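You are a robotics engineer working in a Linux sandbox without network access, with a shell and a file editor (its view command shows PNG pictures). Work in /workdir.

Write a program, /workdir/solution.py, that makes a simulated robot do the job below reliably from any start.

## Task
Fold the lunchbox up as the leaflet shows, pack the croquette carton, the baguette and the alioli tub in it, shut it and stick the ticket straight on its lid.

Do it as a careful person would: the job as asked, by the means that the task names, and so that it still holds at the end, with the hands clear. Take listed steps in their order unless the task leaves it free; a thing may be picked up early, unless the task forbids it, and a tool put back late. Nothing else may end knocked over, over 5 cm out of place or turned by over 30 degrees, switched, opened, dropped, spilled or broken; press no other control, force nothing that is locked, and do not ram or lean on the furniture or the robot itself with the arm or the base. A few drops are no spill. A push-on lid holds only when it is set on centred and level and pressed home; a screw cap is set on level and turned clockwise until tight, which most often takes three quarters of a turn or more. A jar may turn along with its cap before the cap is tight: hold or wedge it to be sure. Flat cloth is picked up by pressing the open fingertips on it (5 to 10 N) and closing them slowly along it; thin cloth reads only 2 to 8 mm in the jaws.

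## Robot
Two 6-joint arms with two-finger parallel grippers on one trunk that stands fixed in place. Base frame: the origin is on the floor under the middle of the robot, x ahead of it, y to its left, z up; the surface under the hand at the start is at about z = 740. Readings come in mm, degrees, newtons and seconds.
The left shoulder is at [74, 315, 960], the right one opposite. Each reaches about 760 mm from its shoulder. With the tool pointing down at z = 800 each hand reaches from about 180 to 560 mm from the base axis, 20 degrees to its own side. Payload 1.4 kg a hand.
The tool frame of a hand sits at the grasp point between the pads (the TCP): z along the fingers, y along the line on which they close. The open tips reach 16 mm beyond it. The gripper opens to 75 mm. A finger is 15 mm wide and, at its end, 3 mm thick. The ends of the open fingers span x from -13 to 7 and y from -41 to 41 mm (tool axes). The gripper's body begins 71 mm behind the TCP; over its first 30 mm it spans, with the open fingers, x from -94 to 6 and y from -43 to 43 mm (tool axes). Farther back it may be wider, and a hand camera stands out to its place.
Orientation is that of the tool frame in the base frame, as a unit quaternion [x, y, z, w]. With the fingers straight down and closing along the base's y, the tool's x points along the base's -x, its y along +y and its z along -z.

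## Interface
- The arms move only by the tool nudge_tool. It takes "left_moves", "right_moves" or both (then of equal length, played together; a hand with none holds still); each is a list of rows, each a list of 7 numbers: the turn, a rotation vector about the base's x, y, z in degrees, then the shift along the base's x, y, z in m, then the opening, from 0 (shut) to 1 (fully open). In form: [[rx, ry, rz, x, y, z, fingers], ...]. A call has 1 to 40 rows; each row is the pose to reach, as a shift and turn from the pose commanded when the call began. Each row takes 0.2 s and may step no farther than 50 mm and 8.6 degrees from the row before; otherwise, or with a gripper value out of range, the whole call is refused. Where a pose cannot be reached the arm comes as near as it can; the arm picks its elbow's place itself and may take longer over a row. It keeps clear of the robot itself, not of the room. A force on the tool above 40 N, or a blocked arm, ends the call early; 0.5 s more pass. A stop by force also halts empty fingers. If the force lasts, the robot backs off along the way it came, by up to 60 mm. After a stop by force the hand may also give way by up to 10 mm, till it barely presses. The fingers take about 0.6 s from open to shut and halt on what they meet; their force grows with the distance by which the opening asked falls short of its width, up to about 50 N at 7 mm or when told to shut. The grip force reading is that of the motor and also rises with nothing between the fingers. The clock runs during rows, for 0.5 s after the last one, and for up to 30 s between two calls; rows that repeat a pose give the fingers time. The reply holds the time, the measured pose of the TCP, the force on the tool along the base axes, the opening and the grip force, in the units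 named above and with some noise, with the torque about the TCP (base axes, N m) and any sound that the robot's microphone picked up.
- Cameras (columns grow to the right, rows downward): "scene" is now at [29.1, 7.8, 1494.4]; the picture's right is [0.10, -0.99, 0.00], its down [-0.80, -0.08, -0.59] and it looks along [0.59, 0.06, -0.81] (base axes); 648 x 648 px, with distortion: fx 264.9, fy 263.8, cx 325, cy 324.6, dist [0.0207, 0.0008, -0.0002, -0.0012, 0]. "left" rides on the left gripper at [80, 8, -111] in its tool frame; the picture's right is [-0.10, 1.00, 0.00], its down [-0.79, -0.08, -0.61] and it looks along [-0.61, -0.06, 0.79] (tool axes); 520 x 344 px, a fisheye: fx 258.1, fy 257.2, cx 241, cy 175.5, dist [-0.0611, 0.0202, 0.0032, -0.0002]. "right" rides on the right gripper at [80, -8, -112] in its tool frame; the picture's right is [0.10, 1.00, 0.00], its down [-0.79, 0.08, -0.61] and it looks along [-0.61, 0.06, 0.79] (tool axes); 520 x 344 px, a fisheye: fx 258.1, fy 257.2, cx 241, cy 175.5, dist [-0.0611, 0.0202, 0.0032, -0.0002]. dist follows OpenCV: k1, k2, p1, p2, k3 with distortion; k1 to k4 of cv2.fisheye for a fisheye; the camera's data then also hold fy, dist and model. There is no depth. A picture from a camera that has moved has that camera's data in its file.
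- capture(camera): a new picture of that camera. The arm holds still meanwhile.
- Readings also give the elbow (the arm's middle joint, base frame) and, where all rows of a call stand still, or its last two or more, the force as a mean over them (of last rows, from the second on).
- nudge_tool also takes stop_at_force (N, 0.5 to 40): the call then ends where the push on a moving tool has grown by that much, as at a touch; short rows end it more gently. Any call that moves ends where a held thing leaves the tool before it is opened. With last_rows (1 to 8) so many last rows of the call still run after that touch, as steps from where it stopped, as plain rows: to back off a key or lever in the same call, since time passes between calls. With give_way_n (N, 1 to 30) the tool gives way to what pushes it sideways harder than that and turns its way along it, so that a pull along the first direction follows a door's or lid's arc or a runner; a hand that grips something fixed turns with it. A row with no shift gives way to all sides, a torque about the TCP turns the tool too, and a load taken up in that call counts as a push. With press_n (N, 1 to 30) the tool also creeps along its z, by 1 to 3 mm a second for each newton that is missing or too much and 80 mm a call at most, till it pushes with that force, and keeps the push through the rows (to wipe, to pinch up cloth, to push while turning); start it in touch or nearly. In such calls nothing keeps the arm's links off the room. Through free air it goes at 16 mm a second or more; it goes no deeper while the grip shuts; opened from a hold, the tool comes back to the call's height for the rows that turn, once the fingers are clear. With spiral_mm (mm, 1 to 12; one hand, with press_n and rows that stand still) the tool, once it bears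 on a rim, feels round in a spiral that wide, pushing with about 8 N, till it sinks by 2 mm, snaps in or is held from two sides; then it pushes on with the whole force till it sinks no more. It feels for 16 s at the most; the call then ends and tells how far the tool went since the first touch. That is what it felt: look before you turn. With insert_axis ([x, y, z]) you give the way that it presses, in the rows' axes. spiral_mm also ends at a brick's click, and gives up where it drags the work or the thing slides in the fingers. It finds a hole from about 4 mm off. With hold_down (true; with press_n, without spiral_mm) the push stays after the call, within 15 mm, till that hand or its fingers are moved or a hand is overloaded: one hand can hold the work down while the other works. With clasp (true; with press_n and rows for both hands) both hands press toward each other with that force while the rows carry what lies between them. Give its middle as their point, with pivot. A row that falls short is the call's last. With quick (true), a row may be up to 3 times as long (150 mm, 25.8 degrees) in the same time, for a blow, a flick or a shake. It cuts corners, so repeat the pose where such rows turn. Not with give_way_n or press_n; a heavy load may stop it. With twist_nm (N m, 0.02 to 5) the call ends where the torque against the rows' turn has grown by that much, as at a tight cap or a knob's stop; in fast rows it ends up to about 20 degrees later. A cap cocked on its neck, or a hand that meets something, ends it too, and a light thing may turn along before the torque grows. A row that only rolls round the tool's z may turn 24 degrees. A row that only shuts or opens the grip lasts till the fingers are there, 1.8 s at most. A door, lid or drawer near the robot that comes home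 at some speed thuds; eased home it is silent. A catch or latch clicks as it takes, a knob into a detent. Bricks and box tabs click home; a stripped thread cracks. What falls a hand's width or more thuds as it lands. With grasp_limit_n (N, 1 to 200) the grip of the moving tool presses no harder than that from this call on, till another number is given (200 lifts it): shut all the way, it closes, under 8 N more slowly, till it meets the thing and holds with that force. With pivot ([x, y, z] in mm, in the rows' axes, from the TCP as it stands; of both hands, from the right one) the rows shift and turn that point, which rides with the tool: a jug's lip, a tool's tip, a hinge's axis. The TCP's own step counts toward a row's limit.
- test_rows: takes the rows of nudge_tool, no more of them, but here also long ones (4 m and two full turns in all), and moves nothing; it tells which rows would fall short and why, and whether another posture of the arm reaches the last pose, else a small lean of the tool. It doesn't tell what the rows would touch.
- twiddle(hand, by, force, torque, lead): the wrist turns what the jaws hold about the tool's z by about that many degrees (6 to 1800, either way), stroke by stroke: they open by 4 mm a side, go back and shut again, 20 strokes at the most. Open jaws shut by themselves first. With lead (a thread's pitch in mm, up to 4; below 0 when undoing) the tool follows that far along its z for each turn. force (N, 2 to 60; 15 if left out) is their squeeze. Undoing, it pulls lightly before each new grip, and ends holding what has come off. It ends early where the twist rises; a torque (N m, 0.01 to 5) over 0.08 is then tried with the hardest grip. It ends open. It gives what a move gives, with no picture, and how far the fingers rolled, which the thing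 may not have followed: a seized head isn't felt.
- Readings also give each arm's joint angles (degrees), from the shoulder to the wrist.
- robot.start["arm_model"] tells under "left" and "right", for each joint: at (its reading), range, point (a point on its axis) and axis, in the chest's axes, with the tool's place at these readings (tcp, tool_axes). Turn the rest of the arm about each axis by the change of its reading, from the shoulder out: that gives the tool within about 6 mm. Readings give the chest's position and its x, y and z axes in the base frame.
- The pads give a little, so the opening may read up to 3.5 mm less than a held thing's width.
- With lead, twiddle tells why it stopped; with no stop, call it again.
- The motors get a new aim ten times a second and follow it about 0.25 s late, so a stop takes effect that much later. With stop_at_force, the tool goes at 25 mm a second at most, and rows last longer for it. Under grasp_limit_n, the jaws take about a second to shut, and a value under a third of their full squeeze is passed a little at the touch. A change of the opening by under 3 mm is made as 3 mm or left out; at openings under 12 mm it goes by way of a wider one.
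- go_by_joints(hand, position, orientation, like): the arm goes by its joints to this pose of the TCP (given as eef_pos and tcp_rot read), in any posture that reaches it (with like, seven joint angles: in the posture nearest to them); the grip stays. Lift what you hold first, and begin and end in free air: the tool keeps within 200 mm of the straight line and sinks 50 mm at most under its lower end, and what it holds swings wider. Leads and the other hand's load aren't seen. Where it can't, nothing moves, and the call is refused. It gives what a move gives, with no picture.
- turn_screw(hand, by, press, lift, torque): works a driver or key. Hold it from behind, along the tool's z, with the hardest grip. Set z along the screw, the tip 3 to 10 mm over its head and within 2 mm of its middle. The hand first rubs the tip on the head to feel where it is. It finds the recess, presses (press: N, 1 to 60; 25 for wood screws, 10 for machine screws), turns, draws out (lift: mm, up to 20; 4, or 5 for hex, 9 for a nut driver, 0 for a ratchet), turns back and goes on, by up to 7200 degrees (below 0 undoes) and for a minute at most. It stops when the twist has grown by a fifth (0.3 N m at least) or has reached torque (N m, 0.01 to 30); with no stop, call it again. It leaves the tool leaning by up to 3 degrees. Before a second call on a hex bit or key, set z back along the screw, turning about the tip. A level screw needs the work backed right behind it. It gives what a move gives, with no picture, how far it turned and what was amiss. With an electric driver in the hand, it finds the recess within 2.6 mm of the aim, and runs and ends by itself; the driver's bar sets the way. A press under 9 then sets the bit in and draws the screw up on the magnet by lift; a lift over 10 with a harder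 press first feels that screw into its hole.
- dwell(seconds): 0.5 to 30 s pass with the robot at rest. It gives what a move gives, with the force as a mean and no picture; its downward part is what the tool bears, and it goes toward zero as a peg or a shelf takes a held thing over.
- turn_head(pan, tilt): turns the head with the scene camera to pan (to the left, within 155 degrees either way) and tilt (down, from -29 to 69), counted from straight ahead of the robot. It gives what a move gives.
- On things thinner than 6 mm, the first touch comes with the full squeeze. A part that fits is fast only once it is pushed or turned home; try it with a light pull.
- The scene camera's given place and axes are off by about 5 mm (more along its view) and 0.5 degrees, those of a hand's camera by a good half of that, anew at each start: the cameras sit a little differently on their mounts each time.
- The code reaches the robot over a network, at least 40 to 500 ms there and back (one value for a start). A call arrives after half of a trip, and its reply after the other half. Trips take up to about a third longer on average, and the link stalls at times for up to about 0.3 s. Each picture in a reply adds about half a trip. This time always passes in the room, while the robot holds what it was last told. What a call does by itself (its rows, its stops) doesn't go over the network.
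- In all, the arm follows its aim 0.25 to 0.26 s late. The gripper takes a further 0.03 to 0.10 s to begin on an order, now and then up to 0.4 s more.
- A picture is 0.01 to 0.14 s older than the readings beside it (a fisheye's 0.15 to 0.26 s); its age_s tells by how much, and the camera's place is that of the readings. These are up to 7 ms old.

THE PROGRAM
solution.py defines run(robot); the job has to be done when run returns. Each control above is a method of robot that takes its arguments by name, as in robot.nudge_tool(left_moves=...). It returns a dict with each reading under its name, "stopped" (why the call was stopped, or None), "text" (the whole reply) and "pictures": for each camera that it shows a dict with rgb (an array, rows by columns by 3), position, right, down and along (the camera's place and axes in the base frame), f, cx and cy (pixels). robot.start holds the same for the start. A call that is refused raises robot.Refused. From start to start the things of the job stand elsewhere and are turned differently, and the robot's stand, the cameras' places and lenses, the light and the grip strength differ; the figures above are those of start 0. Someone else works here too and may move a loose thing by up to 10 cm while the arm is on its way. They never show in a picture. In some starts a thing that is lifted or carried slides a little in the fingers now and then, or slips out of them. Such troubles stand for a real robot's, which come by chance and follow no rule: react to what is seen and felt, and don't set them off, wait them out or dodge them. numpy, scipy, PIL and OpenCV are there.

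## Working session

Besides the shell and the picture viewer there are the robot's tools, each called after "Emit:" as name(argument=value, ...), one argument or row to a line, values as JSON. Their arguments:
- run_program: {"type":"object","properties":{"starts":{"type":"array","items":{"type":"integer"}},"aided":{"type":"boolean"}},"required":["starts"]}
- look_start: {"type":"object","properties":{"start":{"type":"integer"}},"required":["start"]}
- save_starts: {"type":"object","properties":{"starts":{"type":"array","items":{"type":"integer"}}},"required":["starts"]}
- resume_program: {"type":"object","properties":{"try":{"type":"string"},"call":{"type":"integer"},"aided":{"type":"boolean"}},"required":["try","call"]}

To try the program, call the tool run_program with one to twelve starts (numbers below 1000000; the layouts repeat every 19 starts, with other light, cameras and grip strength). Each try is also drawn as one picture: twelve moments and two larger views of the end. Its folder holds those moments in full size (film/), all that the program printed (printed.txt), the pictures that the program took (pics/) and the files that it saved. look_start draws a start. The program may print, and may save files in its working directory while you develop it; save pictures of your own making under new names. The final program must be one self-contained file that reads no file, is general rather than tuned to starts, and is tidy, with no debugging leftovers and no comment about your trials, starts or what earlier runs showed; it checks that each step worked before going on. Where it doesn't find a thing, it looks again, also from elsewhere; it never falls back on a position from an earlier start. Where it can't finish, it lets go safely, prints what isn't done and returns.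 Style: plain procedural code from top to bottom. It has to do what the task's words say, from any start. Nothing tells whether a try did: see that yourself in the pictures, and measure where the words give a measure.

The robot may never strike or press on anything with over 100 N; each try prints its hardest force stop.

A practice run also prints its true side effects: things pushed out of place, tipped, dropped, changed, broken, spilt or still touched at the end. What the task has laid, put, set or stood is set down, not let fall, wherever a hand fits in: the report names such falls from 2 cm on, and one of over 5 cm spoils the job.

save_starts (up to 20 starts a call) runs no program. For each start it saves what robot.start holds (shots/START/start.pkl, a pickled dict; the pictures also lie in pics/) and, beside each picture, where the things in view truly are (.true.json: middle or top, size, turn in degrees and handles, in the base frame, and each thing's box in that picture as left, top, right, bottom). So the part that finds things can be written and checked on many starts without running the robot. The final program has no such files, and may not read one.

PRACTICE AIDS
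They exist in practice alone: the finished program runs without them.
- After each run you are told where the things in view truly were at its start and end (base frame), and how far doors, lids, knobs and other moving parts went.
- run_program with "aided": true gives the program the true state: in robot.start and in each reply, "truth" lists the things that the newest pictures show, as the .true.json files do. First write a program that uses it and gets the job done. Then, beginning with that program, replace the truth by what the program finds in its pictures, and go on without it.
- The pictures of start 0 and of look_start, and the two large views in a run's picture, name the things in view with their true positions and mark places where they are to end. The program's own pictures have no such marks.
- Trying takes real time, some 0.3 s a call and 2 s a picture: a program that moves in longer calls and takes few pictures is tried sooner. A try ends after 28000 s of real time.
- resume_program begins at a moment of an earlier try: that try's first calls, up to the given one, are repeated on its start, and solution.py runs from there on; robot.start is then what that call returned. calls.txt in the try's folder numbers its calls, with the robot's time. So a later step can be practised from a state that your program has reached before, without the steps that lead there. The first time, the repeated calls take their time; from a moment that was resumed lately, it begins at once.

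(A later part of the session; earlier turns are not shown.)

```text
truly, at the start (base frame, mm): lunchbox middle [303.0, 20.0, 741.0], turned -99.0 degrees; croquette carton middle [639.0, 238.0, 756.0], turned -94.0 degrees; lunchbox inside top [307.0, 20.0, 743.0], turned -99.0 degrees; baguette middle [487.0, 228.0, 755.0], turned -50.0 degrees; alioli tub middle [265.0, 286.0, 762.0], turned 88.0 degrees; ticket middle [371.0, -409.0, 815.0], turned -100.0 degrees; lunchbox right outer wall middle [282.0, -113.0, 741.0], turned to 0.0 degrees (shut 90.0, open 0.0); lunchbox left inner wall middle [334.0, 222.0, 741.0], turned to 0.0 degrees (shut 90.0, open 0.0); lunchbox right front ear middle [193.0, -91.0, 741.0], turned to -0.0 degrees (shut 90.0, open 0.0); lunchbox left wall top middle [329.0, 188.0, 741.0], turned to 0.0 degrees (shut 90.0, open 0.0); lunchbox right wall top middle [277.0, -147.0, 741.0], turned to 0.0 degrees (shut 90.0, open 0.0); lunchbox left outer wall middle [323.0, 154.0, 741.0], turned to 0.0 degrees (shut 90.0, open 0.0); lunchbox right inner wall middle [272.0, -181.0, 741.0], turned to 0.0 degrees (shut 90.0, open 0.0); lunchbox front wall middle [211.0, 35.0, 741.0], turned to 0.0 degrees (shut 90.0, open 0.0); lunchbox right back ear middle [374.0, -119.0, 741.0], turned to 0.0 degrees (shut 90.0, open 0.0); lunchbox left front ear middle [232.0, 160.0, 741.0], turned to -0.0 degrees (shut 90.0, open 0.0)
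truly, at the end (base frame, mm): ticket middle [384.0, -31.0, 804.0], turned -93.0 degrees; label feeder middle [414.0, -417.0, 777.0], turned -100.0 degrees; lunchbox right wall top middle [389.0, -111.0, 805.0], turned to 89.9 degrees (shut 90.0, open 0.0); lunchbox left wall top middle [390.0, 90.0, 804.0], turned to 91.9 degrees (shut 90.0, open 0.0); lunchbox right outer wall middle [389.0, -114.0, 773.0], turned to 89.6 degrees (shut 90.0, open 0.0); lunchbox left outer wall middle [390.0, 93.0, 773.0], turned to 89.6 degrees (shut 90.0, open 0.0); lunchbox right inner wall middle [389.0, -107.0, 774.0], turned to 89.5 degrees (shut 90.0, open 0.0); lunchbox left inner wall middle [390.0, 86.0, 773.0], turned to 87.4 degrees (shut 90.0, open 0.0); lunchbox left lid wing middle [390.0, 82.0, 779.0], turned to 89.0 degrees (shut 90.0, open 0.0)
truly, parts that move: lunchbox right outer wall turns from 90 (shut) to 0 (open) degrees: 0 at the start, 0 to 90.4 on the way, 89.6 at the end; lunchbox left inner wall turns from 90 (shut) to 0 (open) degrees: 0 at the start, 0 to 110.7 on the way, 87.4 at the end; lunchbox right front ear turns from 90 (shut) to 0 (open) degrees: -0 at the start, -0 to 172 on the way, 89.5 at the end; lunchbox left wall top turns from 90 (shut) to 0 (open) degrees: 0 at the start, 0 to 98.8 on the way, 91.9 at the end; lunchbox right wall top turns from 90 (shut) to 0 (open) degrees: 0 at the start, 0 to 99.7 on the way, 89.9 at the end; lunchbox left outer wall turns from 90 (shut) to 0 (open) degrees: 0 at the start, 0 to 90.4 on the way, 89.6 at the end; lunchbox right inner wall turns from 90 (shut) to 0 (open) degrees: 0 at the start, 0 to 106.5 on the way, 89.5 at the end; lunchbox front wall turns from 90 (shut) to 0 (open) degrees: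 0 at the start, 0 to 125.1 on the way, 89.3 at the end
#582 pack the baguette: something slipped out of the fingers

start 116: the program ran to its end; ended at 1698 s after 983 calls; force stops 0; side effects: none; picture: runs/100_start116/film.png
truly, at the start (base frame, mm): lunchbox middle [408.0, 12.0, 741.0], turned -111.0 degrees; croquette carton middle [725.0, 191.0, 756.0], turned 180.0 degrees; lunchbox inside top [412.0, 11.0, 743.0], turned -111.0 degrees; baguette middle [525.0, 316.0, 755.0], turned -71.0 degrees; alioli tub middle [739.0, 339.0, 762.0], turned -168.0 degrees; ticket middle [731.0, -395.0, 815.0], turned -125.0 degrees; lunchbox right front ear middle [277.0, -74.0, 741.0], turned to -0.0 degrees (shut 90.0, open 0.0); lunchbox right outer wall middle [360.0, -114.0, 741.0], turned to 0.0 degrees (shut 90.0, open 0.0); lunchbox right wall top middle [348.0, -146.0, 741.0], turned to 0.0 degrees (shut 90.0, open 0.0); lunchbox right inner wall middle [336.0, -179.0, 741.0], turned to 0.0 degrees (shut 90.0, open 0.0); lunchbox front wall middle [322.0, 45.0, 741.0], turned to 0.0 degrees (shut 90.0, open 0.0); lunchbox right back ear middle [449.0, -139.0, 741.0], turned to 0.0 degrees (shut 90.0, open 0.0); lunchbox back wall middle [495.0, -21.0, 741.0], turned to -0.0 degrees (shut 90.0, open 0.0); lunchbox right lid wing middle [541.0, -161.0, 741.0], turned to 0.0 degrees (shut 90.0, open 0.0); lunchbox left front ear middle [368.0, 164.0, 741.0], turned to -0.0 degrees (shut 90.0, open 0.0); lunchbox lid middle [581.0, -53.0, 741.0], turned to -0.0 degrees (shut 90.0, open 0.0)
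truly, at the end (base frame, mm): ticket middle [397.0, -23.0, 805.0], turned -90.0 degrees; lunchbox left wall top middle [391.0, 100.0, 805.0], turned to 90.3 degrees (shut 90.0, open 0.0); lunchbox right wall top middle [393.0, -101.0, 805.0], turned to 89.1 degrees (shut 90.0, open 0.0); lunchbox left outer wall middle [391.0, 103.0, 773.0], turned to 89.6 degrees (shut 90.0, open 0.0); lunchbox right outer wall middle [393.0, -104.0, 773.0], turned to 89.6 degrees (shut 90.0, open 0.0); lunchbox left inner wall middle [391.0, 96.0, 773.0], turned to 89.0 degrees (shut 90.0, open 0.0); lunchbox left lid wing middle [391.0, 92.0, 779.0], turned to 89.1 degrees (shut 90.0, open 0.0); lunchbox right inner wall middle [393.0, -97.0, 774.0], turned to 90.3 degrees (shut 90.0, open 0.0)
truly, parts that move: lunchbox right front ear turns from 90 (shut) to 0 (open) degrees: -0 at the start, -0 to 172 on the way, 89.5 at the end; lunchbox right outer wall turns from 90 (shut) to 0 (open) degrees: 0 at the start, 0 to 90.4 on the way, 89.6 at the end; lunchbox right wall top turns from 90 (shut) to 0 (open) degrees: 0 at the start, 0 to 98.9 on the way, 89.1 at the end; lunchbox right inner wall turns from 90 (shut) to 0 (open) degrees: 0 at the start, 0 to 111.4 on the way, 90.3 at the end; lunchbox front wall turns from 90 (shut) to 0 (open) degrees: 0 at the start, 0 to 125.6 on the way, 89.2 at the end; lunchbox right back ear turns from 90 (shut) to 0 (open) degrees: 0 at the start, 0 to 172 on the way, 89.5 at the end; lunchbox back wall turns from 90 (shut) to 0 (open) degrees: -0 at the start, -0 to 91.2 on the way, 91.2 at the end; lunchbox right lid wing turns from 90 (shut) to 0 (open) degrees: 0 at the start, 0 to 148 on the way, 89.1 at the end
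#498 pack the baguette: the baguette has moved
#669 pack the alioli tub: the alioli tub has moved

start 117: the program ran to its end; ended at 1097 s after 835 calls; force stops 0; side effects: none; picture: runs/100_start117/film.png
truly, at the start (base frame, mm): lunchbox middle [347.0, 22.0, 741.0], turned -98.0 degrees; croquette carton middle [558.0, 348.0, 756.0], turned -30.0 degrees; lunchbox inside top [351.0, 22.0, 743.0], turned -98.0 degrees; baguette middle [303.0, 404.0, 755.0], turned -124.0 degrees; alioli tub middle [431.0, 369.0, 762.0], turned 38.0 degrees; ticket middle [405.0, -327.0, 815.0], turned -75.0 degrees; label feeder middle [446.0, -316.0, 777.0], turned -75.0 degrees; lunchbox right inner wall middle [319.0, -180.0, 741.0], turned to 0.0 degrees (shut 90.0, open 0.0); lunchbox right wall top middle [323.0, -146.0, 741.0], turned to 0.0 degrees (shut 90.0, open 0.0); lunchbox right outer wall middle [328.0, -111.0, 741.0], turned to 0.0 degrees (shut 90.0, open 0.0); lunchbox right back ear middle [420.0, -116.0, 741.0], turned to 0.0 degrees (shut 90.0, open 0.0); lunchbox right front ear middle [238.0, -91.0, 741.0], turned to -0.0 degrees (shut 90.0, open 0.0); lunchbox right lid wing middle [514.0, -117.0, 741.0], turned to 0.0 degrees (shut 90.0, open 0.0); lunchbox left inner wall middle [375.0, 225.0, 741.0], turned to 0.0 degrees (shut 90.0, open 0.0)
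truly, at the end (base frame, mm): ticket middle [392.0, -21.0, 804.0], turned -92.0 degrees; label feeder middle [446.0, -316.0, 777.0], turned -75.0 degrees; lunchbox left wall top middle [390.0, 102.0, 805.0], turned to 89.3 degrees (shut 90.0, open 0.0); lunchbox right wall top middle [385.0, -99.0, 805.0], turned to 89.8 degrees (shut 90.0, open 0.0); lunchbox left outer wall middle [390.0, 105.0, 773.0], turned to 89.6 degrees (shut 90.0, open 0.0); lunchbox right outer wall middle [385.0, -102.0, 773.0], turned to 89.6 degrees (shut 90.0, open 0.0); lunchbox left inner wall middle [390.0, 98.0, 774.0], turned to 90.0 degrees (shut 90.0, open 0.0); lunchbox left lid wing middle [390.0, 94.0, 779.0], turned to 89.1 degrees (shut 90.0, open 0.0); lunchbox right inner wall middle [385.0, -95.0, 774.0], turned to 89.5 degrees (shut 90.0, open 0.0); lunchbox right lid wing middle [386.0, -91.0, 779.0], turned to 89.1 degrees (shut 90.0, open 0.0)
truly, parts that move: lunchbox right inner wall turns from 90 (shut) to 0 (open) degrees: 0 at the start, 0 to 110.4 on the way, 89.5 at the end; lunchbox right wall top turns from 90 (shut) to 0 (open) degrees: 0 at the start, 0 to 99.3 on the way, 89.8 at the end; lunchbox right outer wall turns from 90 (shut) to 0 (open) degrees: 0 at the start, 0 to 90.4 on the way, 89.6 at the end; lunchbox right back ear turns from 90 (shut) to 0 (open) degrees: 0 at the start, 0 to 172 on the way, 89.6 at the end; lunchbox right front ear turns from 90 (shut) to 0 (open) degrees: -0 at the start, -0 to 172 on the way, 89.5 at the end; lunchbox right lid wing turns from 90 (shut) to 0 (open) degrees: 0 at the start, 0 to 146.1 on the way, 89.1 at the end; lunchbox left inner wall turns from 90 (shut) to 0 (open) degrees: 0 at the start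, 0 to 111.4 on the way, 90 at the end; lunchbox left wall top turns from 90 (shut) to 0 (open) degrees: 0 at the start, 0 to 99.2 on the way, 89.3 at the end

start 118: the program ran to its end; ended at 1300 s after 905 calls; force stops 0; side effects: none; picture: runs/100_start118/film.png
truly, at the start (base frame, mm): lunchbox middle [444.0, -32.0, 741.0], turned -69.0 degrees; croquette carton middle [621.0, 348.0, 756.0], turned -4.0 degrees; lunchbox inside top [447.0, -30.0, 743.0], turned -69.0 degrees; baguette middle [476.0, 380.0, 755.0], turned -166.0 degrees; alioli tub middle [664.0, 527.0, 762.0], turned -119.0 degrees; ticket middle [428.0, -394.0, 815.0], turned -93.0 degrees; label feeder middle [471.0, -396.0, 777.0], turned -93.0 degrees; lunchbox right front ear middle [403.0, -183.0, 741.0], turned to -0.0 degrees (shut 90.0, open 0.0); lunchbox right inner wall middle [516.0, -222.0, 741.0], turned to 0.0 degrees (shut 90.0, open 0.0); lunchbox right wall top middle [504.0, -190.0, 741.0], turned to 0.0 degrees (shut 90.0, open 0.0); lunchbox right outer wall middle [492.0, -158.0, 741.0], turned to 0.0 degrees (shut 90.0, open 0.0); lunchbox front wall middle [357.0, -65.0, 741.0], turned to 0.0 degrees (shut 90.0, open 0.0)
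truly, at the end (base frame, mm): ticket middle [394.0, -27.0, 804.0], turned -88.0 degrees; label feeder middle [471.0, -396.0, 777.0], turned -93.0 degrees; lunchbox right wall top middle [394.0, -107.0, 805.0], turned to 90.1 degrees (shut 90.0, open 0.0); lunchbox right outer wall middle [395.0, -110.0, 773.0], turned to 89.6 degrees (shut 90.0, open 0.0); lunchbox left wall top middle [387.0, 93.0, 805.0], turned to 90.2 degrees (shut 90.0, open 0.0); lunchbox right inner wall middle [394.0, -103.0, 773.0], turned to 89.3 degrees (shut 90.0, open 0.0); lunchbox left outer wall middle [387.0, 97.0, 773.0], turned to 89.6 degrees (shut 90.0, open 0.0); lunchbox left inner wall middle [387.0, 89.0, 773.0], turned to 89.1 degrees (shut 90.0, open 0.0); lunchbox left lid wing middle [387.0, 85.0, 779.0], turned to 89.0 degrees (shut 90.0, open 0.0)
truly, parts that move: lunchbox right front ear turns from 90 (shut) to 0 (open) degrees: -0 at the start, -0 to 172 on the way, 89.5 at the end; lunchbox right inner wall turns from 90 (shut) to 0 (open) degrees: 0 at the start, 0 to 97.4 on the way, 89.3 at the end; lunchbox right wall top turns from 90 (shut) to 0 (open) degrees: 0 at the start, 0 to 99.7 on the way, 90.1 at the end; lunchbox right outer wall turns from 90 (shut) to 0 (open) degrees: 0 at the start, 0 to 90.4 on the way, 89.6 at the end; lunchbox front wall turns from 90 (shut) to 0 (open) degrees: 0 at the start, 0 to 124 on the way, 89.3 at the end; lunchbox left inner wall turns from 90 (shut) to 0 (open) degrees: 0 at the start, 0 to 111.4 on the way, 89.1 at the end; lunchbox left wall top turns from 90 (shut) to 0 (open) degrees: 0 at the start, 0 to 98.6 on the way, 90.2 at the end; lunchbox left outer wall turns from 90 (shut) to 0 (open) degrees: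 0 at the start, 0 to 90.4 on the way, 89.6 at the end
#813 shut the lid: it did not take

start 119: the program ran to its end; ended at 1466 s after 927 calls; force stops 0; side effects: alioli tub was let fall 4 cm into its place; picture: runs/100_start119/film.png
truly, at the start (base frame, mm): lunchbox middle [352.0, 15.0, 741.0], turned -94.0 degrees; croquette carton middle [649.0, 225.0, 756.0], turned -86.0 degrees; lunchbox inside top [356.0, 14.0, 743.0], turned -94.0 degrees; baguette middle [661.0, 354.0, 755.0], turned 151.0 degrees; alioli tub middle [465.0, 390.0, 762.0], turned 42.0 degrees; ticket middle [598.0, -298.0, 815.0], turned -98.0 degrees; lunchbox right outer wall middle [343.0, -120.0, 741.0], turned to 0.0 degrees (shut 90.0, open 0.0); lunchbox right wall top middle [341.0, -155.0, 741.0], turned to 0.0 degrees (shut 90.0, open 0.0); lunchbox right front ear middle [252.0, -107.0, 741.0], turned to -0.0 degrees (shut 90.0, open 0.0); lunchbox right inner wall middle [339.0, -189.0, 741.0], turned to 0.0 degrees (shut 90.0, open 0.0); lunchbox right back ear middle [435.0, -118.0, 741.0], turned to 0.0 degrees (shut 90.0, open 0.0); lunchbox front wall middle [260.0, 21.0, 741.0], turned to 0.0 degrees (shut 90.0, open 0.0); lunchbox left inner wall middle [365.0, 218.0, 741.0], turned to 0.0 degrees (shut 90.0, open 0.0); lunchbox left wall top middle [363.0, 184.0, 741.0], turned to 0.0 degrees (shut 90.0, open 0.0); lunchbox back wall middle [445.0, 9.0, 741.0], turned to -0.0 degrees (shut 90.0, open 0.0); lunchbox left front ear middle [269.0, 148.0, 741.0], turned to -0.0 degrees (shut 90.0, open 0.0)
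truly, at the end (base frame, mm): lunchbox middle [395.0, 0.0, 741.0], turned -89.0 degrees; croquette carton middle [380.0, -30.0, 759.0], turned -89.0 degrees; lunchbox inside top [399.0, 0.0, 743.0], turned -89.0 degrees; baguette middle [428.0, -9.0, 758.0], turned 94.0 degrees; alioli tub middle [456.0, 421.0, 764.0], turned 34.0 degrees; ticket middle [598.0, -298.0, 815.0], turned -98.0 degrees; lunchbox left lid wing middle [456.0, 116.0, 865.0], turned to 0.1 degrees (shut 90.0, open 0.0); lunchbox right lid wing middle [460.0, -115.0, 865.0], turned to 0.0 degrees (shut 90.0, open 0.0); lunchbox left wall top middle [393.0, 100.0, 804.0], turned to 90.8 degrees (shut 90.0, open 0.0); lunchbox right wall top middle [397.0, -101.0, 805.0], turned to 89.1 degrees (shut 90.0, open 0.0); lunchbox left outer wall middle [393.0, 103.0, 773.0], turned to 89.6 degrees (shut 90.0, open 0.0); lunchbox right outer wall middle [397.0, -104.0, 773.0], turned to 89.6 degrees (shut 90.0, open 0.0); lunchbox left inner wall middle [393.0, 96.0, 773.0], turned to 88.5 degrees (shut 90.0, open 0.0); lunchbox right inner wall middle [397.0, -97.0, 774.0], turned to 90.3 degrees (shut 90.0, open 0.0)
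truly, parts that move: lunchbox right outer wall turns from 90 (shut) to 0 (open) degrees: 0 at the start, 0 to 90.4 on the way, 89.6 at the end; lunchbox right wall top turns from 90 (shut) to 0 (open) degrees: 0 at the start, -0.2 to 99.6 on the way, 89.1 at the end; lunchbox right front ear turns from 90 (shut) to 0 (open) degrees: -0 at the start, -0 to 172 on the way, 89.5 at the end; lunchbox right inner wall turns from 90 (shut) to 0 (open) degrees: 0 at the start, -0.2 to 110.2 on the way, 90.3 at the end; lunchbox right back ear turns from 90 (shut) to 0 (open) degrees: 0 at the start, 0 to 172 on the way, 89.5 at the end; lunchbox front wall turns from 90 (shut) to 0 (open) degrees: 0 at the start, 0 to 127 on the way, 89.8 at the end; lunchbox left inner wall turns from 90 (shut) to 0 (open) degrees: 0 at the start, 0 to 111.3 on the way, 88.5 at the end; lunchbox left wall top turns from 90 (shut) to 0 (open) degrees: 0 at the start, 0 to 98.5 on the way, 90.8 at the end
#569 pack the croquette carton: the croquette carton has moved
#613 pack the croquette carton: something slipped out of the fingers
#706 pack the alioli tub: something slipped out of the fingers
#740 pack the alioli tub: the alioli tub was not found
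#770 pack the alioli tub: the alioli tub was not found
#800 pack the alioli tub: the alioli tub was not found
#830 pack the alioli tub: the alioli tub was not found
#860 pack the alioli tub: the alioli tub was not found
#890 pack the alioli tub: the alioli tub was not found
#920 pack the alioli tub: the alioli tub was not found
#920 Not done: pack the alioli tub, fold the lid's flaps, crease the lid, shut the lid, stick the ticket on, press the lid home

start 120: the program ran to its end; ended at 1309 s after 971 calls; force stops 0; side effects: none; picture: runs/100_start120/film.png
truly, at the start (base frame, mm): lunchbox middle [313.0, -139.0, 741.0], turned -78.0 degrees; croquette carton middle [693.0, 183.0, 756.0], turned -104.0 degrees; lunchbox inside top [317.0, -138.0, 743.0], turned -78.0 degrees; baguette middle [461.0, 197.0, 755.0], turned -85.0 degrees; alioli tub middle [425.0, 331.0, 762.0], turned 35.0 degrees; ticket middle [395.0, -450.0, 815.0], turned -113.0 degrees; lunchbox back wall middle [404.0, -120.0, 741.0], turned to -0.0 degrees (shut 90.0, open 0.0); lunchbox right outer wall middle [341.0, -271.0, 741.0], turned to 0.0 degrees (shut 90.0, open 0.0); lunchbox right back ear middle [429.0, -245.0, 741.0], turned to 0.0 degrees (shut 90.0, open 0.0); lunchbox front wall middle [222.0, -158.0, 741.0], turned to 0.0 degrees (shut 90.0, open 0.0); lunchbox right wall top middle [348.0, -305.0, 741.0], turned to 0.0 degrees (shut 90.0, open 0.0); lunchbox lid middle [494.0, -102.0, 741.0], turned to -0.0 degrees (shut 90.0, open 0.0); lunchbox right front ear middle [249.0, -282.0, 741.0], turned to -0.0 degrees (shut 90.0, open 0.0); lunchbox right lid wing middle [518.0, -215.0, 741.0], turned to 0.0 degrees (shut 90.0, open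 0.0); lunchbox right inner wall middle [355.0, -339.0, 741.0], turned to 0.0 degrees (shut 90.0, open 0.0); lunchbox left back ear middle [377.0, 4.0, 741.0], turned to 0.0 degrees (shut 90.0, open 0.0)
truly, at the end (base frame, mm): ticket middle [398.0, -29.0, 804.0], turned -91.0 degrees; label feeder middle [435.0, -467.0, 777.0], turned -113.0 degrees; lunchbox right wall top middle [395.0, -108.0, 805.0], turned to 90.1 degrees (shut 90.0, open 0.0); lunchbox left wall top middle [393.0, 92.0, 805.0], turned to 88.2 degrees (shut 90.0, open 0.0); lunchbox right outer wall middle [395.0, -111.0, 773.0], turned to 89.6 degrees (shut 90.0, open 0.0); lunchbox right inner wall middle [395.0, -104.0, 773.0], turned to 89.3 degrees (shut 90.0, open 0.0); lunchbox left outer wall middle [393.0, 96.0, 773.0], turned to 89.6 degrees (shut 90.0, open 0.0); lunchbox left inner wall middle [393.0, 89.0, 774.0], turned to 91.1 degrees (shut 90.0, open 0.0)
truly, parts that move: lunchbox back wall turns from 90 (shut) to 0 (open) degrees: -0 at the start, -0 to 91.2 on the way, 91.1 at the end; lunchbox right outer wall turns from 90 (shut) to 0 (open) degrees: 0 at the start, 0 to 90.4 on the way, 89.6 at the end; lunchbox right back ear turns from 90 (shut) to 0 (open) degrees: 0 at the start, 0 to 172 on the way, 89.6 at the end; lunchbox front wall turns from 90 (shut) to 0 (open) degrees: 0 at the start, 0 to 128.8 on the way, 89.3 at the end; lunchbox right wall top turns from 90 (shut) to 0 (open) degrees: 0 at the start, 0 to 99.7 on the way, 90.1 at the end; lunchbox lid turns from 90 (shut) to 0 (open) degrees: -0 at the start, -2.7 to 91.2 on the way, 91.1 at the end; lunchbox right front ear turns from 90 (shut) to 0 (open) degrees: -0 at the start, -0 to 172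 on the way, 89.5 at the end; lunchbox right lid wing turns from 90 (shut) to 0 (open) degrees: 0 at the start, 0 to 146.7 on the way, 89.1 at the end
#890 shut the lid: it did not take

start 121: the program ran to its end; ended at 1119 s after 866 calls; force stops 0; side effects: none; picture: runs/100_start121/film.png
truly, at the start (base frame, mm): lunchbox middle [400.0, -27.0, 741.0], turned -106.0 degrees; croquette carton middle [625.0, 211.0, 756.0], turned 168.0 degrees; lunchbox inside top [404.0, -28.0, 743.0], turned -106.0 degrees; baguette middle [545.0, 324.0, 755.0], turned 168.0 degrees; alioli tub middle [486.0, 490.0, 762.0], turned -43.0 degrees; ticket middle [486.0, -320.0, 815.0], turned -81.0 degrees; lunchbox right front ear middle [277.0, -124.0, 741.0], turned to -0.0 degrees (shut 90.0, open 0.0); lunchbox right outer wall middle [363.0, -156.0, 741.0], turned to 0.0 degrees (shut 90.0, open 0.0); lunchbox front wall middle [311.0, -1.0, 741.0], turned to 0.0 degrees (shut 90.0, open 0.0); lunchbox right wall top middle [354.0, -190.0, 741.0], turned to 0.0 degrees (shut 90.0, open 0.0); lunchbox right inner wall middle [344.0, -223.0, 741.0], turned to 0.0 degrees (shut 90.0, open 0.0); lunchbox left front ear middle [347.0, 121.0, 741.0], turned to -0.0 degrees (shut 90.0, open 0.0); lunchbox left inner wall middle [456.0, 170.0, 741.0], turned to 0.0 degrees (shut 90.0, open 0.0); lunchbox right back ear middle [454.0, -174.0, 741.0], turned to 0.0 degrees (shut 90.0, open 0.0); lunchbox left wall top middle [447.0, 137.0, 741.0], turned to 0.0 degrees (shut 90.0, open 0.0); lunchbox back wall middle [490.0, -52.0, 741.0], turned to -0.0 degrees (shut 90.0, open 0.0)
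truly, at the end (base frame, mm): ticket middle [408.0, -24.0, 804.0], turned -90.0 degrees; label feeder middle [529.0, -314.0, 777.0], turned -81.0 degrees; lunchbox right wall top middle [406.0, -100.0, 804.0], turned to 90.7 degrees (shut 90.0, open 0.0); lunchbox left wall top middle [404.0, 101.0, 804.0], turned to 90.8 degrees (shut 90.0, open 0.0); lunchbox right outer wall middle [406.0, -103.0, 773.0], turned to 89.6 degrees (shut 90.0, open 0.0); lunchbox left outer wall middle [404.0, 104.0, 773.0], turned to 89.6 degrees (shut 90.0, open 0.0); lunchbox right inner wall middle [406.0, -96.0, 773.0], turned to 88.6 degrees (shut 90.0, open 0.0); lunchbox right lid wing middle [406.0, -92.0, 779.0], turned to 89.0 degrees (shut 90.0, open 0.0); lunchbox left inner wall middle [404.0, 97.0, 773.0], turned to 88.5 degrees (shut 90.0, open 0.0); lunchbox left lid wing middle [404.0, 93.0, 779.0], turned to 89.0 degrees (shut 90.0, open 0.0)
truly, parts that move: lunchbox right front ear turns from 90 (shut) to 0 (open) degrees: -0 at the start, -0 to 172 on the way, 89.5 at the end; lunchbox right outer wall turns from 90 (shut) to 0 (open) degrees: 0 at the start, 0 to 90.4 on the way, 89.6 at the end; lunchbox front wall turns from 90 (shut) to 0 (open) degrees: 0 at the start, 0 to 127 on the way, 89.3 at the end; lunchbox right wall top turns from 90 (shut) to 0 (open) degrees: 0 at the start, 0 to 99.8 on the way, 90.7 at the end; lunchbox right inner wall turns from 90 (shut) to 0 (open) degrees: 0 at the start, 0 to 97 on the way, 88.6 at the end; lunchbox left front ear turns from 90 (shut) to 0 (open) degrees: -0 at the start, -0 to 172 on the way, 89.5 at the end; lunchbox left inner wall turns from 90 (shut) to 0 (open) degrees: 0 at the start, 0 to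 110.7 on the way, 88.5 at the end; lunchbox right back ear turns from 90 (shut) to 0 (open) degrees: 0 at the start, 0 to 172 on the way, 89.6 at the end

start 122: the program ran to its end; ended at 1417 s after 927 calls; force stops 1, the hardest at 40 N; side effects: none; picture: runs/100_start122/film.png
truly, at the start (base frame, mm): lunchbox middle [432.0, -19.0, 741.0], turned -64.0 degrees; croquette carton middle [712.0, 230.0, 756.0], turned -166.0 degrees; lunchbox inside top [435.0, -17.0, 743.0], turned -64.0 degrees; baguette middle [501.0, 314.0, 755.0], turned -2.0 degrees; alioli tub middle [672.0, 366.0, 762.0], turned -1.0 degrees; ticket middle [652.0, -394.0, 815.0], turned -103.0 degrees; lunchbox front wall middle [348.0, -59.0, 741.0], turned to 0.0 degrees (shut 90.0, open 0.0); lunchbox right front ear middle [404.0, -173.0, 741.0], turned to -0.0 degrees (shut 90.0, open 0.0); lunchbox left front ear middle [294.0, 57.0, 741.0], turned to -0.0 degrees (shut 90.0, open 0.0); lunchbox right outer wall middle [490.0, -140.0, 741.0], turned to 0.0 degrees (shut 90.0, open 0.0); lunchbox left outer wall middle [373.0, 103.0, 741.0], turned to 0.0 degrees (shut 90.0, open 0.0); lunchbox right wall top middle [505.0, -172.0, 741.0], turned to 0.0 degrees (shut 90.0, open 0.0); lunchbox left wall top middle [358.0, 134.0, 741.0], turned to 0.0 degrees (shut 90.0, open 0.0); lunchbox back wall middle [516.0, 22.0, 741.0], turned to -0.0 degrees (shut 90.0, open 0.0); lunchbox right inner wall middle [520.0, -203.0, 741.0], turned to 0.0 degrees (shut 90.0, open 0.0); lunchbox left inner wall middle [343.0, 165.0, 741.0], turned to 0.0 degrees (shut 90.0, open 0.0)
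truly, at the end (base frame, mm): ticket middle [391.0, -32.0, 804.0], turned -93.0 degrees; lunchbox right wall top middle [385.0, -112.0, 805.0], turned to 89.8 degrees (shut 90.0, open 0.0); lunchbox left wall top middle [390.0, 89.0, 804.0], turned to 91.0 degrees (shut 90.0, open 0.0); lunchbox right outer wall middle [385.0, -115.0, 773.0], turned to 89.6 degrees (shut 90.0, open 0.0); lunchbox right inner wall middle [385.0, -108.0, 774.0], turned to 89.6 degrees (shut 90.0, open 0.0); lunchbox right lid wing middle [385.0, -104.0, 779.0], turned to 89.1 degrees (shut 90.0, open 0.0); lunchbox left outer wall middle [390.0, 92.0, 773.0], turned to 89.6 degrees (shut 90.0, open 0.0); lunchbox left inner wall middle [390.0, 85.0, 773.0], turned to 88.4 degrees (shut 90.0, open 0.0); lunchbox left lid wing middle [390.0, 81.0, 779.0], turned to 89.0 degrees (shut 90.0, open 0.0)
truly, parts that move: lunchbox front wall turns from 90 (shut) to 0 (open) degrees: 0 at the start, 0 to 126 on the way, 89.3 at the end; lunchbox right front ear turns from 90 (shut) to 0 (open) degrees: -0 at the start, -0 to 172 on the way, 89.5 at the end; lunchbox left front ear turns from 90 (shut) to 0 (open) degrees: -0 at the start, -0 to 172 on the way, 89.5 at the end; lunchbox right outer wall turns from 90 (shut) to 0 (open) degrees: 0 at the start, 0 to 90.4 on the way, 89.6 at the end; lunchbox left outer wall turns from 90 (shut) to 0 (open) degrees: 0 at the start, 0 to 90.4 on the way, 89.6 at the end; lunchbox right wall top turns from 90 (shut) to 0 (open) degrees: 0 at the start, 0 to 98.4 on the way, 89.8 at the end; lunchbox left wall top turns from 90 (shut) to 0 (open) degrees: 0 at the start, 0 to 98.6 on the way, 91 at the end; lunchbox back wall turns from 90 (shut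) to 0 (open) degrees: -0 at the start, -0 to 91.2 on the way, 91.1 at the end

start 123: the program ran to its end; ended at 1216 s after 950 calls; force stops 1, the hardest at 40 N; side effects: none; picture: runs/100_start123/film.png
truly, at the start (base frame, mm): lunchbox middle [322.0, -8.0, 741.0], turned -73.0 degrees; croquette carton middle [490.0, 334.0, 756.0], turned -24.0 degrees; lunchbox inside top [326.0, -7.0, 743.0], turned -73.0 degrees; baguette middle [498.0, 515.0, 755.0], turned 124.0 degrees; alioli tub middle [621.0, 377.0, 762.0], turned -119.0 degrees; ticket middle [533.0, -311.0, 815.0], turned -74.0 degrees; lunchbox front wall middle [234.0, -35.0, 741.0], turned to 0.0 degrees (shut 90.0, open 0.0); lunchbox right front ear middle [272.0, -157.0, 741.0], turned to -0.0 degrees (shut 90.0, open 0.0); lunchbox right outer wall middle [362.0, -138.0, 741.0], turned to 0.0 degrees (shut 90.0, open 0.0); lunchbox left front ear middle [197.0, 87.0, 741.0], turned to -0.0 degrees (shut 90.0, open 0.0); lunchbox back wall middle [411.0, 19.0, 741.0], turned to -0.0 degrees (shut 90.0, open 0.0); lunchbox right wall top middle [372.0, -171.0, 741.0], turned to 0.0 degrees (shut 90.0, open 0.0); lunchbox left outer wall middle [283.0, 121.0, 741.0], turned to 0.0 degrees (shut 90.0, open 0.0); lunchbox right back ear middle [447.0, -103.0, 741.0], turned to 0.0 degrees (shut 90.0, open 0.0); lunchbox right inner wall middle [382.0, -204.0, 741.0], turned to 0.0 degrees (shut 90.0, open 0.0); lunchbox left wall top middle [273.0, 154.0, 741.0], turned to 0.0 degrees (shut 90.0, open 0.0)
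truly, at the end (base frame, mm): lunchbox middle [247.0, 41.0, 742.0], turned -75.0 degrees; croquette carton middle [252.0, 2.0, 759.0], turned -75.0 degrees; lunchbox inside top [251.0, 42.0, 743.0], turned -75.0 degrees; baguette middle [294.0, 22.0, 758.0], turned 108.0 degrees; alioli tub middle [238.0, 90.0, 765.0], turned 159.0 degrees; ticket middle [533.0, -311.0, 815.0], turned -74.0 degrees; lunchbox left lid wing middle [248.0, 146.0, 860.0], turned to 66.3 degrees (shut 90.0, open 0.0); lunchbox left wall top middle [222.0, 138.0, 804.0], turned to 94.9 degrees (shut 90.0, open 0.0); lunchbox left outer wall middle [221.0, 141.0, 773.0], turned to 89.6 degrees (shut 90.0, open 0.0); lunchbox left inner wall middle [223.0, 134.0, 773.0], turned to 84.4 degrees (shut 90.0, open 0.0); lunchbox tuck flap middle [254.0, 43.0, 924.0], turned to 73.5 degrees (shut 90.0, open 0.0); lunchbox right lid wing middle [296.0, -45.0, 859.0], turned to 80.7 degrees (shut 90.0, open 0.0); lunchbox lid middle [294.0, 53.0, 863.0], turned to 11.2 degrees (shut 90.0, open 0.0); lunchbox right wall top middle [273.0, -56.0, 805.0], turned to 88.9 degrees (shut 90.0, open 0.0); label feeder middle [574.0, -298.0, 777.0], turned -74.0 degrees; lunchbox right outer wall middle [274.0, -59.0, 773.0], turned to 89.6 degrees (shut 90.0, open 0.0)
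truly, parts that move: lunchbox front wall turns from 90 (shut) to 0 (open) degrees: 0 at the start, 0 to 124.1 on the way, 89.5 at the end; lunchbox right front ear turns from 90 (shut) to 0 (open) degrees: -0 at the start, -0 to 172 on the way, 89.5 at the end; lunchbox right outer wall turns from 90 (shut) to 0 (open) degrees: 0 at the start, 0 to 90.4 on the way, 89.6 at the end; lunchbox left front ear turns from 90 (shut) to 0 (open) degrees: -0 at the start, -0 to 172 on the way, 89.5 at the end; lunchbox back wall turns from 90 (shut) to 0 (open) degrees: -0 at the start, -0 to 91.2 on the way, 91 at the end; lunchbox right wall top turns from 90 (shut) to 0 (open) degrees: 0 at the start, 0 to 98.6 on the way, 88.9 at the end; lunchbox left outer wall turns from 90 (shut) to 0 (open) degrees: 0 at the start, 0 to 90.4 on the way, 89.6 at the end; lunchbox right back ear turns from 90 (shut) to 0 (open) degrees: 0 at the start, 0 to 172 on the way, 89.6 at the end
#786 crease the lid: the lunchbox has moved
#819 crease the lid: the lunchbox is not where and as it should be
#848 crease the lid: a hand fell short of its place
#875 crease the lid: a hand fell short of its place
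#900 crease the lid: a hand fell short of its place
#924 crease the lid: a hand fell short of its place
#933 crease the lid: row 11 steps farther than a row can; nothing moved
#943 crease the lid: a hand fell short of its place
#943 Not done: crease the lid, shut the lid, stick the ticket on, press the lid home
```

```bash
cd /workdir && wc -l src/*.py && cat tmp/lg.py && ls runs | tail -15 && grep limit runs/100*/log.txt | head -30
```

```text
  416 src/a_motion.py
  118 src/b_model.py
  206 src/c_sight.py
  219 src/c_track.py
  467 src/d_tray.py
  275 src/e_pack.py
  202 src/f_lid.py
   84 src/g_ticket.py
  130 src/h_run.py
 2117 total
# usage: lg.py RUNGLOB steps(comma) [maxlines] [regex]
import sys,re,glob
steps=[int(s) for s in sys.argv[2].split(',')] if sys.argv[2]!='-' else range(99); mx=int(sys.argv[3]) if len(sys.argv)>3 else 40; rx=sys.argv[4] if len(sys.argv)>4 else ''
for f in sorted(glob.glob('runs/%s/log.txt'%sys.argv[1])):
    print('##',f.split('/')[1]); step=-1; old={}; n=0
    for l in open(f):
        l=l.rstrip()
        if l.startswith('====='): step=int(l.split()[1]); n=0; 
        if rx and not re.search(rx,l) and not l.startswith('!!'): continue
        if step not in steps: continue
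        new={k:int(v) for k,v in re.findall(r'(\w+)=(-?\d+)',l)}
        l=re.sub(r' ?\w+=-?\d+','',l); ch=[]
        for k,v in new.items():
            if abs(old.get(k,999)-v)>2: ch.append('%s%d'%(k,v)); old[k]=v
        if new:
            for k in list(old):
                if k not in new: ch.append(k+'.'); del old[k]
        l=re.sub(r' \d+\.\ds$','',l); l=re.sub(r'(#\d+) t\d+',r'\1',l)
        l=re.sub(r'\[([-\d. ]+)\]',lambda m:'['+','.join('%d'%round(float(x)) for x in m.group(1).split())+']',l)
        l=l.replace('moved [0,0,0]','').replace('| [0,0,0]','|').replace(' e [','e[').replace(' F [','F[')
        n+=1
        if n<=mx: print(re.sub(' +',' ',l).strip(),*ch)
098_start110
098_start111
099_start105
100_start112
100_start113
100_start114
100_start115
100_start116
100_start117
100_start118
100_start119
100_start120
100_start121
100_start122
100_start123
runs/100_start112/log.txt:    >> #310 stopped in row 1 (left hand): the force on the tool passed its limit at 52 N (the readings are from after the  [-1.8, 0.7, 3.9] [-0.9, -1.1, 5.3]
runs/100_start114/log.txt:    >> #476 stopped in row 6 (left hand): the force on the tool passed its limit at 61 N (the readings are from after the  [-3.3, 0.4, 5.0] [-2.0, 0.0, 4.8]
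runs/100_start115/log.txt:    >> #478 stopped in row 2 (left hand): the force on the tool passed its limit at 40 N (the readings are from after the  [-0.4, 1.4, 5.5] [-1.4, 1.3, 2.6]
runs/100_start115/log.txt:    >> #532 stopped in row 6 (left hand): the force on the tool passed its limit at 56 N (the readings are from after the  [-0.7, 0.2, 4.2] [-2.0, 0.6, 5.4]
runs/100_start115/log.txt:    >> #538 stopped in row 6 (left hand): the force on the tool passed its limit at 42 N (the readings are from after the  [-2.6, 0.4, 6.4] [-1.4, -0.1, 3.8]
runs/100_start122/log.txt:    >> #441 stopped in row 2 (left hand): the force on the tool passed its limit at 40 N (the readings are from after the  [-2.7, 0.7, 5.6] [-2.2, 0.1, 2.7]
runs/100_start123/log.txt:    >> #191 stopped in row 7 (left hand): the force on the tool passed its limit at 40 N (the readings are from after the  [-0.7, 0.0, 5.5] [0.0, 0.7, -0.4]
```

```bash
cd /workdir && cat src/f_lid.py
```

```text
# ---------------------------------------------------------------- the lid

def lid_lean():
    """How far the lid leans forward from upright."""
    return fold("back") + fold("lid") - 90


def beside_lid(hand, out, forward, gap, **options):
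    """A way for a hand that comes from the side, with its front fingertip so far ahead of the lid."""
    height, swing = {"left": (110, 74), "right": (132, 56)}[hand]
    u = 62 - (height - 64.5) * sin(lid_lean()) - forward + gap / 2
    return way(at(u, SIDE[hand] * out, height), held(180 - 90 * SIDE[hand], swing), gap, **options)


def come_beside_lid(hand, w):
    if norm(goal_pose(hand)[0] - w["p"]) > 75:
        go(hand, *travel(hand, w["p"] + 40 * UP, held(180 - 90 * SIDE[hand], 35), w["gap"]), squeeze=200)
    go(hand, w)


def clamp_lid():
    come_beside_lid("left", beside_lid("left", 175, 20, 40))
    look("lid")
    go("left", beside_lid("left", 165, 20, 40))
    settle("left")
    go("left", beside_lid("left", 79, 20, 40, speed=70))
    settle("left")
    grip_card("left")


def leave_lid(hand):
    relax(hand)
    out = abs(in_box(tip_pose(hand)[0])[1])
    go(hand, beside_lid(hand, out, 18, 30, rows=2), beside_lid(hand, out, 64, 75, rows=4))
    probe("opened", hand)
    go(hand, beside_lid(hand, 110, 64, 75, speed=60), beside_lid(hand, 175, 50, 75, speed=100))


def fold_wing(hand):
    def on_wing(angle, radius, gap, push):
        S["folds"][hand + " wing"] = angle
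        return beside_lid(hand, 91.7 + radius * cos(angle) + 2 * sin(angle), radius * sin(angle) - 2 * cos(angle), gap,
                          force=-push * along(cos(angle), SIDE[hand] * sin(angle), 0), lever=-SIDE[hand] * gap / 2, speed=45)

    come_beside_lid(hand, beside_lid(hand, 175, -22, 0))
    go(hand, beside_lid(hand, 122, -22, 0, speed=80))
    settle(hand)
    for place in ((0, 30, 0, 0.5), (25, 31, 0, 2), (50, 32, 18, 2.5), (75, 33, 44, 2.5), (100, 34, 46, 2.5),
                  (125, 35, 38, 2.5), (148, 36, 22.5, 1.2)):
        follow(hand, on_wing(*place), braced=True, limit=2.5)
        probe("wing %d" % place[0], hand)
    brace(OTHER[hand], at(0, 0, 0))
    S["folds"][hand + " wing"] = 82
    leave_lid(hand)
    look(hand + " wing")


def on_tuck(knee, angle, radius, gap=0.0, lean=None, push=0.0, press=0.0, moment=0.0, rows=1):
    """A way for the right hand's upper fingertip on the outside of the tuck flap, whose crease is at u = knee."""
    S["folds"]["tuck"] = angle
    lean = angle if lean is None else lean
    p = at(knee - radius * sin(angle) - gap / 2 * cos(lean), 10, 184.5 + radius * cos(angle) - gap / 2 * sin(lean))
    force = along(-push * cos(angle), 0, -push * sin(angle) - press)
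    return way(p, held(270, 42, -lean), gap, force, along(0, -moment, 0), -gap / 2, 60, rows)


def crease_tuck():
    """Folds the tuck flap while the left hand holds the lid, and ends with the flap in the right hand."""
    p, R = tip_pose("left")
    p, normal = in_box(p), R[:, 1] @ turned(S["box"][2])
    knee = p[0] - normal[1:] @ (vec(10, 184.5) - p[1:]) / normal[0]
    rest = min(fold("tuck"), 70)
    w = on_tuck(knee, rest, 17)
    go("right", way(at(45, -190, 215), held(270, 45), 45), way(w["p"] + along(0, -100, 20), w["R"]), way(w["p"], speed=80))
    settle("right")
    grip_card("right")
    brace("left", w["p"], torque=along(0, 0.15, 0))
    go("right", *[on_tuck(knee, angle, 17, moment=0.27) for angle in (15, 40, 62, 80) if angle > rest])
    probe("rolled", "right")
    brace("left", w["p"])
    go("right", on_tuck(knee, 45, 20, 0, 50), on_tuck(knee, 40, 30, 30, 60), on_tuck(knee, 45, 41, 30, 70))
    for angle, push in ((70, 3.5), (95, 6), (115, 6), (132, 6)):
        follow("right", on_tuck(knee, angle, 41, 30, 76, push), limit=2.5, braced=True)
        probe("push %d" % angle, "right")
    brace("left", w["p"])
    go("right", on_tuck(knee, 125, 41, 30, 76, 2), on_tuck(knee, 95, 41, 36, 76), on_tuck(knee, 85, 24, 40, 77),
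       on_tuck(knee, 79, 22, rows=4), on_tuck(knee, 79, 22, press=9, rows=2))
    probe("handle", "right")


def crease_lid_flaps():
    clamp_lid()
    for _ in range(3):
        if fold("right wing") < 76:
            fold_wing("right")
    crease_tuck()
    leave_lid("left")
    for _ in range(3):
        if fold("left wing") < 76:
            fold_wing("left")
    relax("right")
    p = tip_pose("right")[0] - 8 * UP
    go("right", way(p, held(270, 42, -72), 41, rows=4), way(p + along(-55, -30, 0), held(270, 42, -66), speed=80))
    S["folds"]["tuck"] = 79
    look("lid", "tuck", "left wing", "right wing")


def on_knee(lean, press, clear=0.0, speed=50, rows=1):
    """A way for the back of the right hand's lower finger on the crease between lid and tuck flap."""
    S["folds"]["lid"] = lean
    p = at(80 - 121 * sin(lean), 0, 63.5 + 120 * cos(lean) + clear + np.interp(lean, (73, 90), (0, 5)))
    return way(p, held(270, 42, -52), 0, along(-0.44 * press * max(0, 1 - lean / 25), 0, -press), speed=speed, rows=rows)


def crease_lid():
    start = lid_lean()
    w = on_knee(start, 0, 25, 120)
    go("right", *travel("right", above(at(-30, -40, 0), 245), w["R"], 0, 100), w, on_knee(start, 0, 8))
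    settle("right")
    go("right", on_knee(start, 0, speed=20), on_knee(start, 5, rows=2))
    for lean, press in ((12, 5), (25, 4.5), (40, 4), (60, 3), (81, 3.5)):
        if lean > start:
            follow("right", on_knee(lean, press), limit=2, stride=20)
            probe("lid %d" % lean, "right")
    go("right", on_knee(60, 0.5), on_knee(45, 0, 20))
    look("lid")


def astride_knee(lean, tuck, radius=42.0, gap=None, tilt=None):
    """A way for the right hand with one fingertip on the tuck flap and the other on the lid."""
    S["folds"].update(lid=lean, tuck=tuck)
    knee = vec(62 - 120 * sin(lean), -5, 64.5 + 120 * cos(lean))
    off_lid, off_flap = (vec(cos(angle), 0, sin(angle)) for angle in (lean, lean + tuck))
    tip = knee + radius * vec(-sin(lean + tuck), 0, cos(lean + tuck)) + 1.5 * off_flap
    tilt = max(0, lean + tuck / 2 - 90) if tilt is None else tilt
    gap = gap or (1.5 + (knee - tip) @ off_lid) / cos(lean - tilt)
    force = -max(0, lean - 45) / 10 * off_lid - max(0, tuck - 87) / 12 * off_flap
    return way(at(*tip + gap / 2 * vec(cos(tilt), 0, sin(tilt))), held(270, 18, -tilt), gap, along(*force), speed=50)


def on_lid(lean, press, rows=1):
    """A way for the right hand's back fingertip on the outside of the lid."""
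    S["folds"].update(lid=lean, tuck=90)
    p = at(62 - 95 * sin(lean) + 2 * cos(lean) - 33 * cos(20), -5, 64.5 + 95 * cos(lean) + 2 * sin(lean) - 33 * sin(20))
    return way(p, held(270, 15, -20), 66, -press * UP, lever=-33, speed=45, rows=rows)


def watch_lid():
    """Looks at the lid from low down on both sides, after it has had time to creep open."""
    move({hand: [*travel(hand, at(-10, SIDE[hand] * 150, 170), held(180 - 75 * SIDE[hand], 35), 75),
                 way(at(-10, SIDE[hand] * 130, 135), held(180 - 75 * SIDE[hand], 52))] for hand in HANDS})
    take(S["robot"].dwell(seconds=8))
    look("lid")


def come_onto_lid(w):
    go("right", *travel("right", w["p"] + along(-15, 0, 50), w["R"], 70, 120), way(w["p"] + along(-8, 0, 25)))
    settle("right")
    go("right", w)
    probe("astride", "right")


def back_box():
    """Sets the left fingers against the back wall, so that the lunchbox cannot slide away."""
    R = held(110, 48, -35)
    go("left", *travel("left", at(85, 170, 130), R, 0), hover("left", at(92, 10, 85), R, speed=150), squeeze=200)
    go("left", way(at(84, 10, 50), R, speed=80), way(at(67, 10, 50), speed=25))
    settle("left")
    probe("backed", "left")


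def tuck_in():
    """Steers the tuck flap in behind the front wall."""
    back_box()
    start = lid_lean()
    come_onto_lid(astride_knee(start, 80, gap=70, tilt=start - 32))
    for place in ((start + 2, 100), (max(start + 3, 54), 112), (59, 113), (64, 110, 38), (70, 104, 31)):
        follow("right", astride_knee(*place), limit=2, braced=True)
        probe("lid %d" % place[0], "right", "left")
    brace("left", at(0, 0, 0))
    for lean in (73, 81):
        follow("right", on_lid(lean, 3), limit=3)
        probe("lid %d" % lean, "right")


def shut_lid():
    """Presses the lid home, after tucking its flap in unless that is in already."""
    if lid_lean() < 68:
        tuck_in()
    else:
        park("left")
        come_onto_lid(on_lid(lid_lean(), 0))
    follow("right", on_lid(89, 3), limit=3)
    probe("lid 89", "right")
    go("right", on_lid(90, 8), on_lid(90, 8, 3), on_lid(90, 15), on_lid(90, 15, 3))
    probe("pressed", "right")
    go("right", on_lid(90, 3, 3), way(rows=4), way(goal_pose("right")[0] + 30 * UP, speed=30), way(at(0, -60, 180), held(250, 35)))
    if goal_pose("left")[0][2] < TABLE + 100:
        go("left", way(at(84, 10, 62), speed=50), hover("left", at(80, 60, 130)))
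    watch_lid()
```

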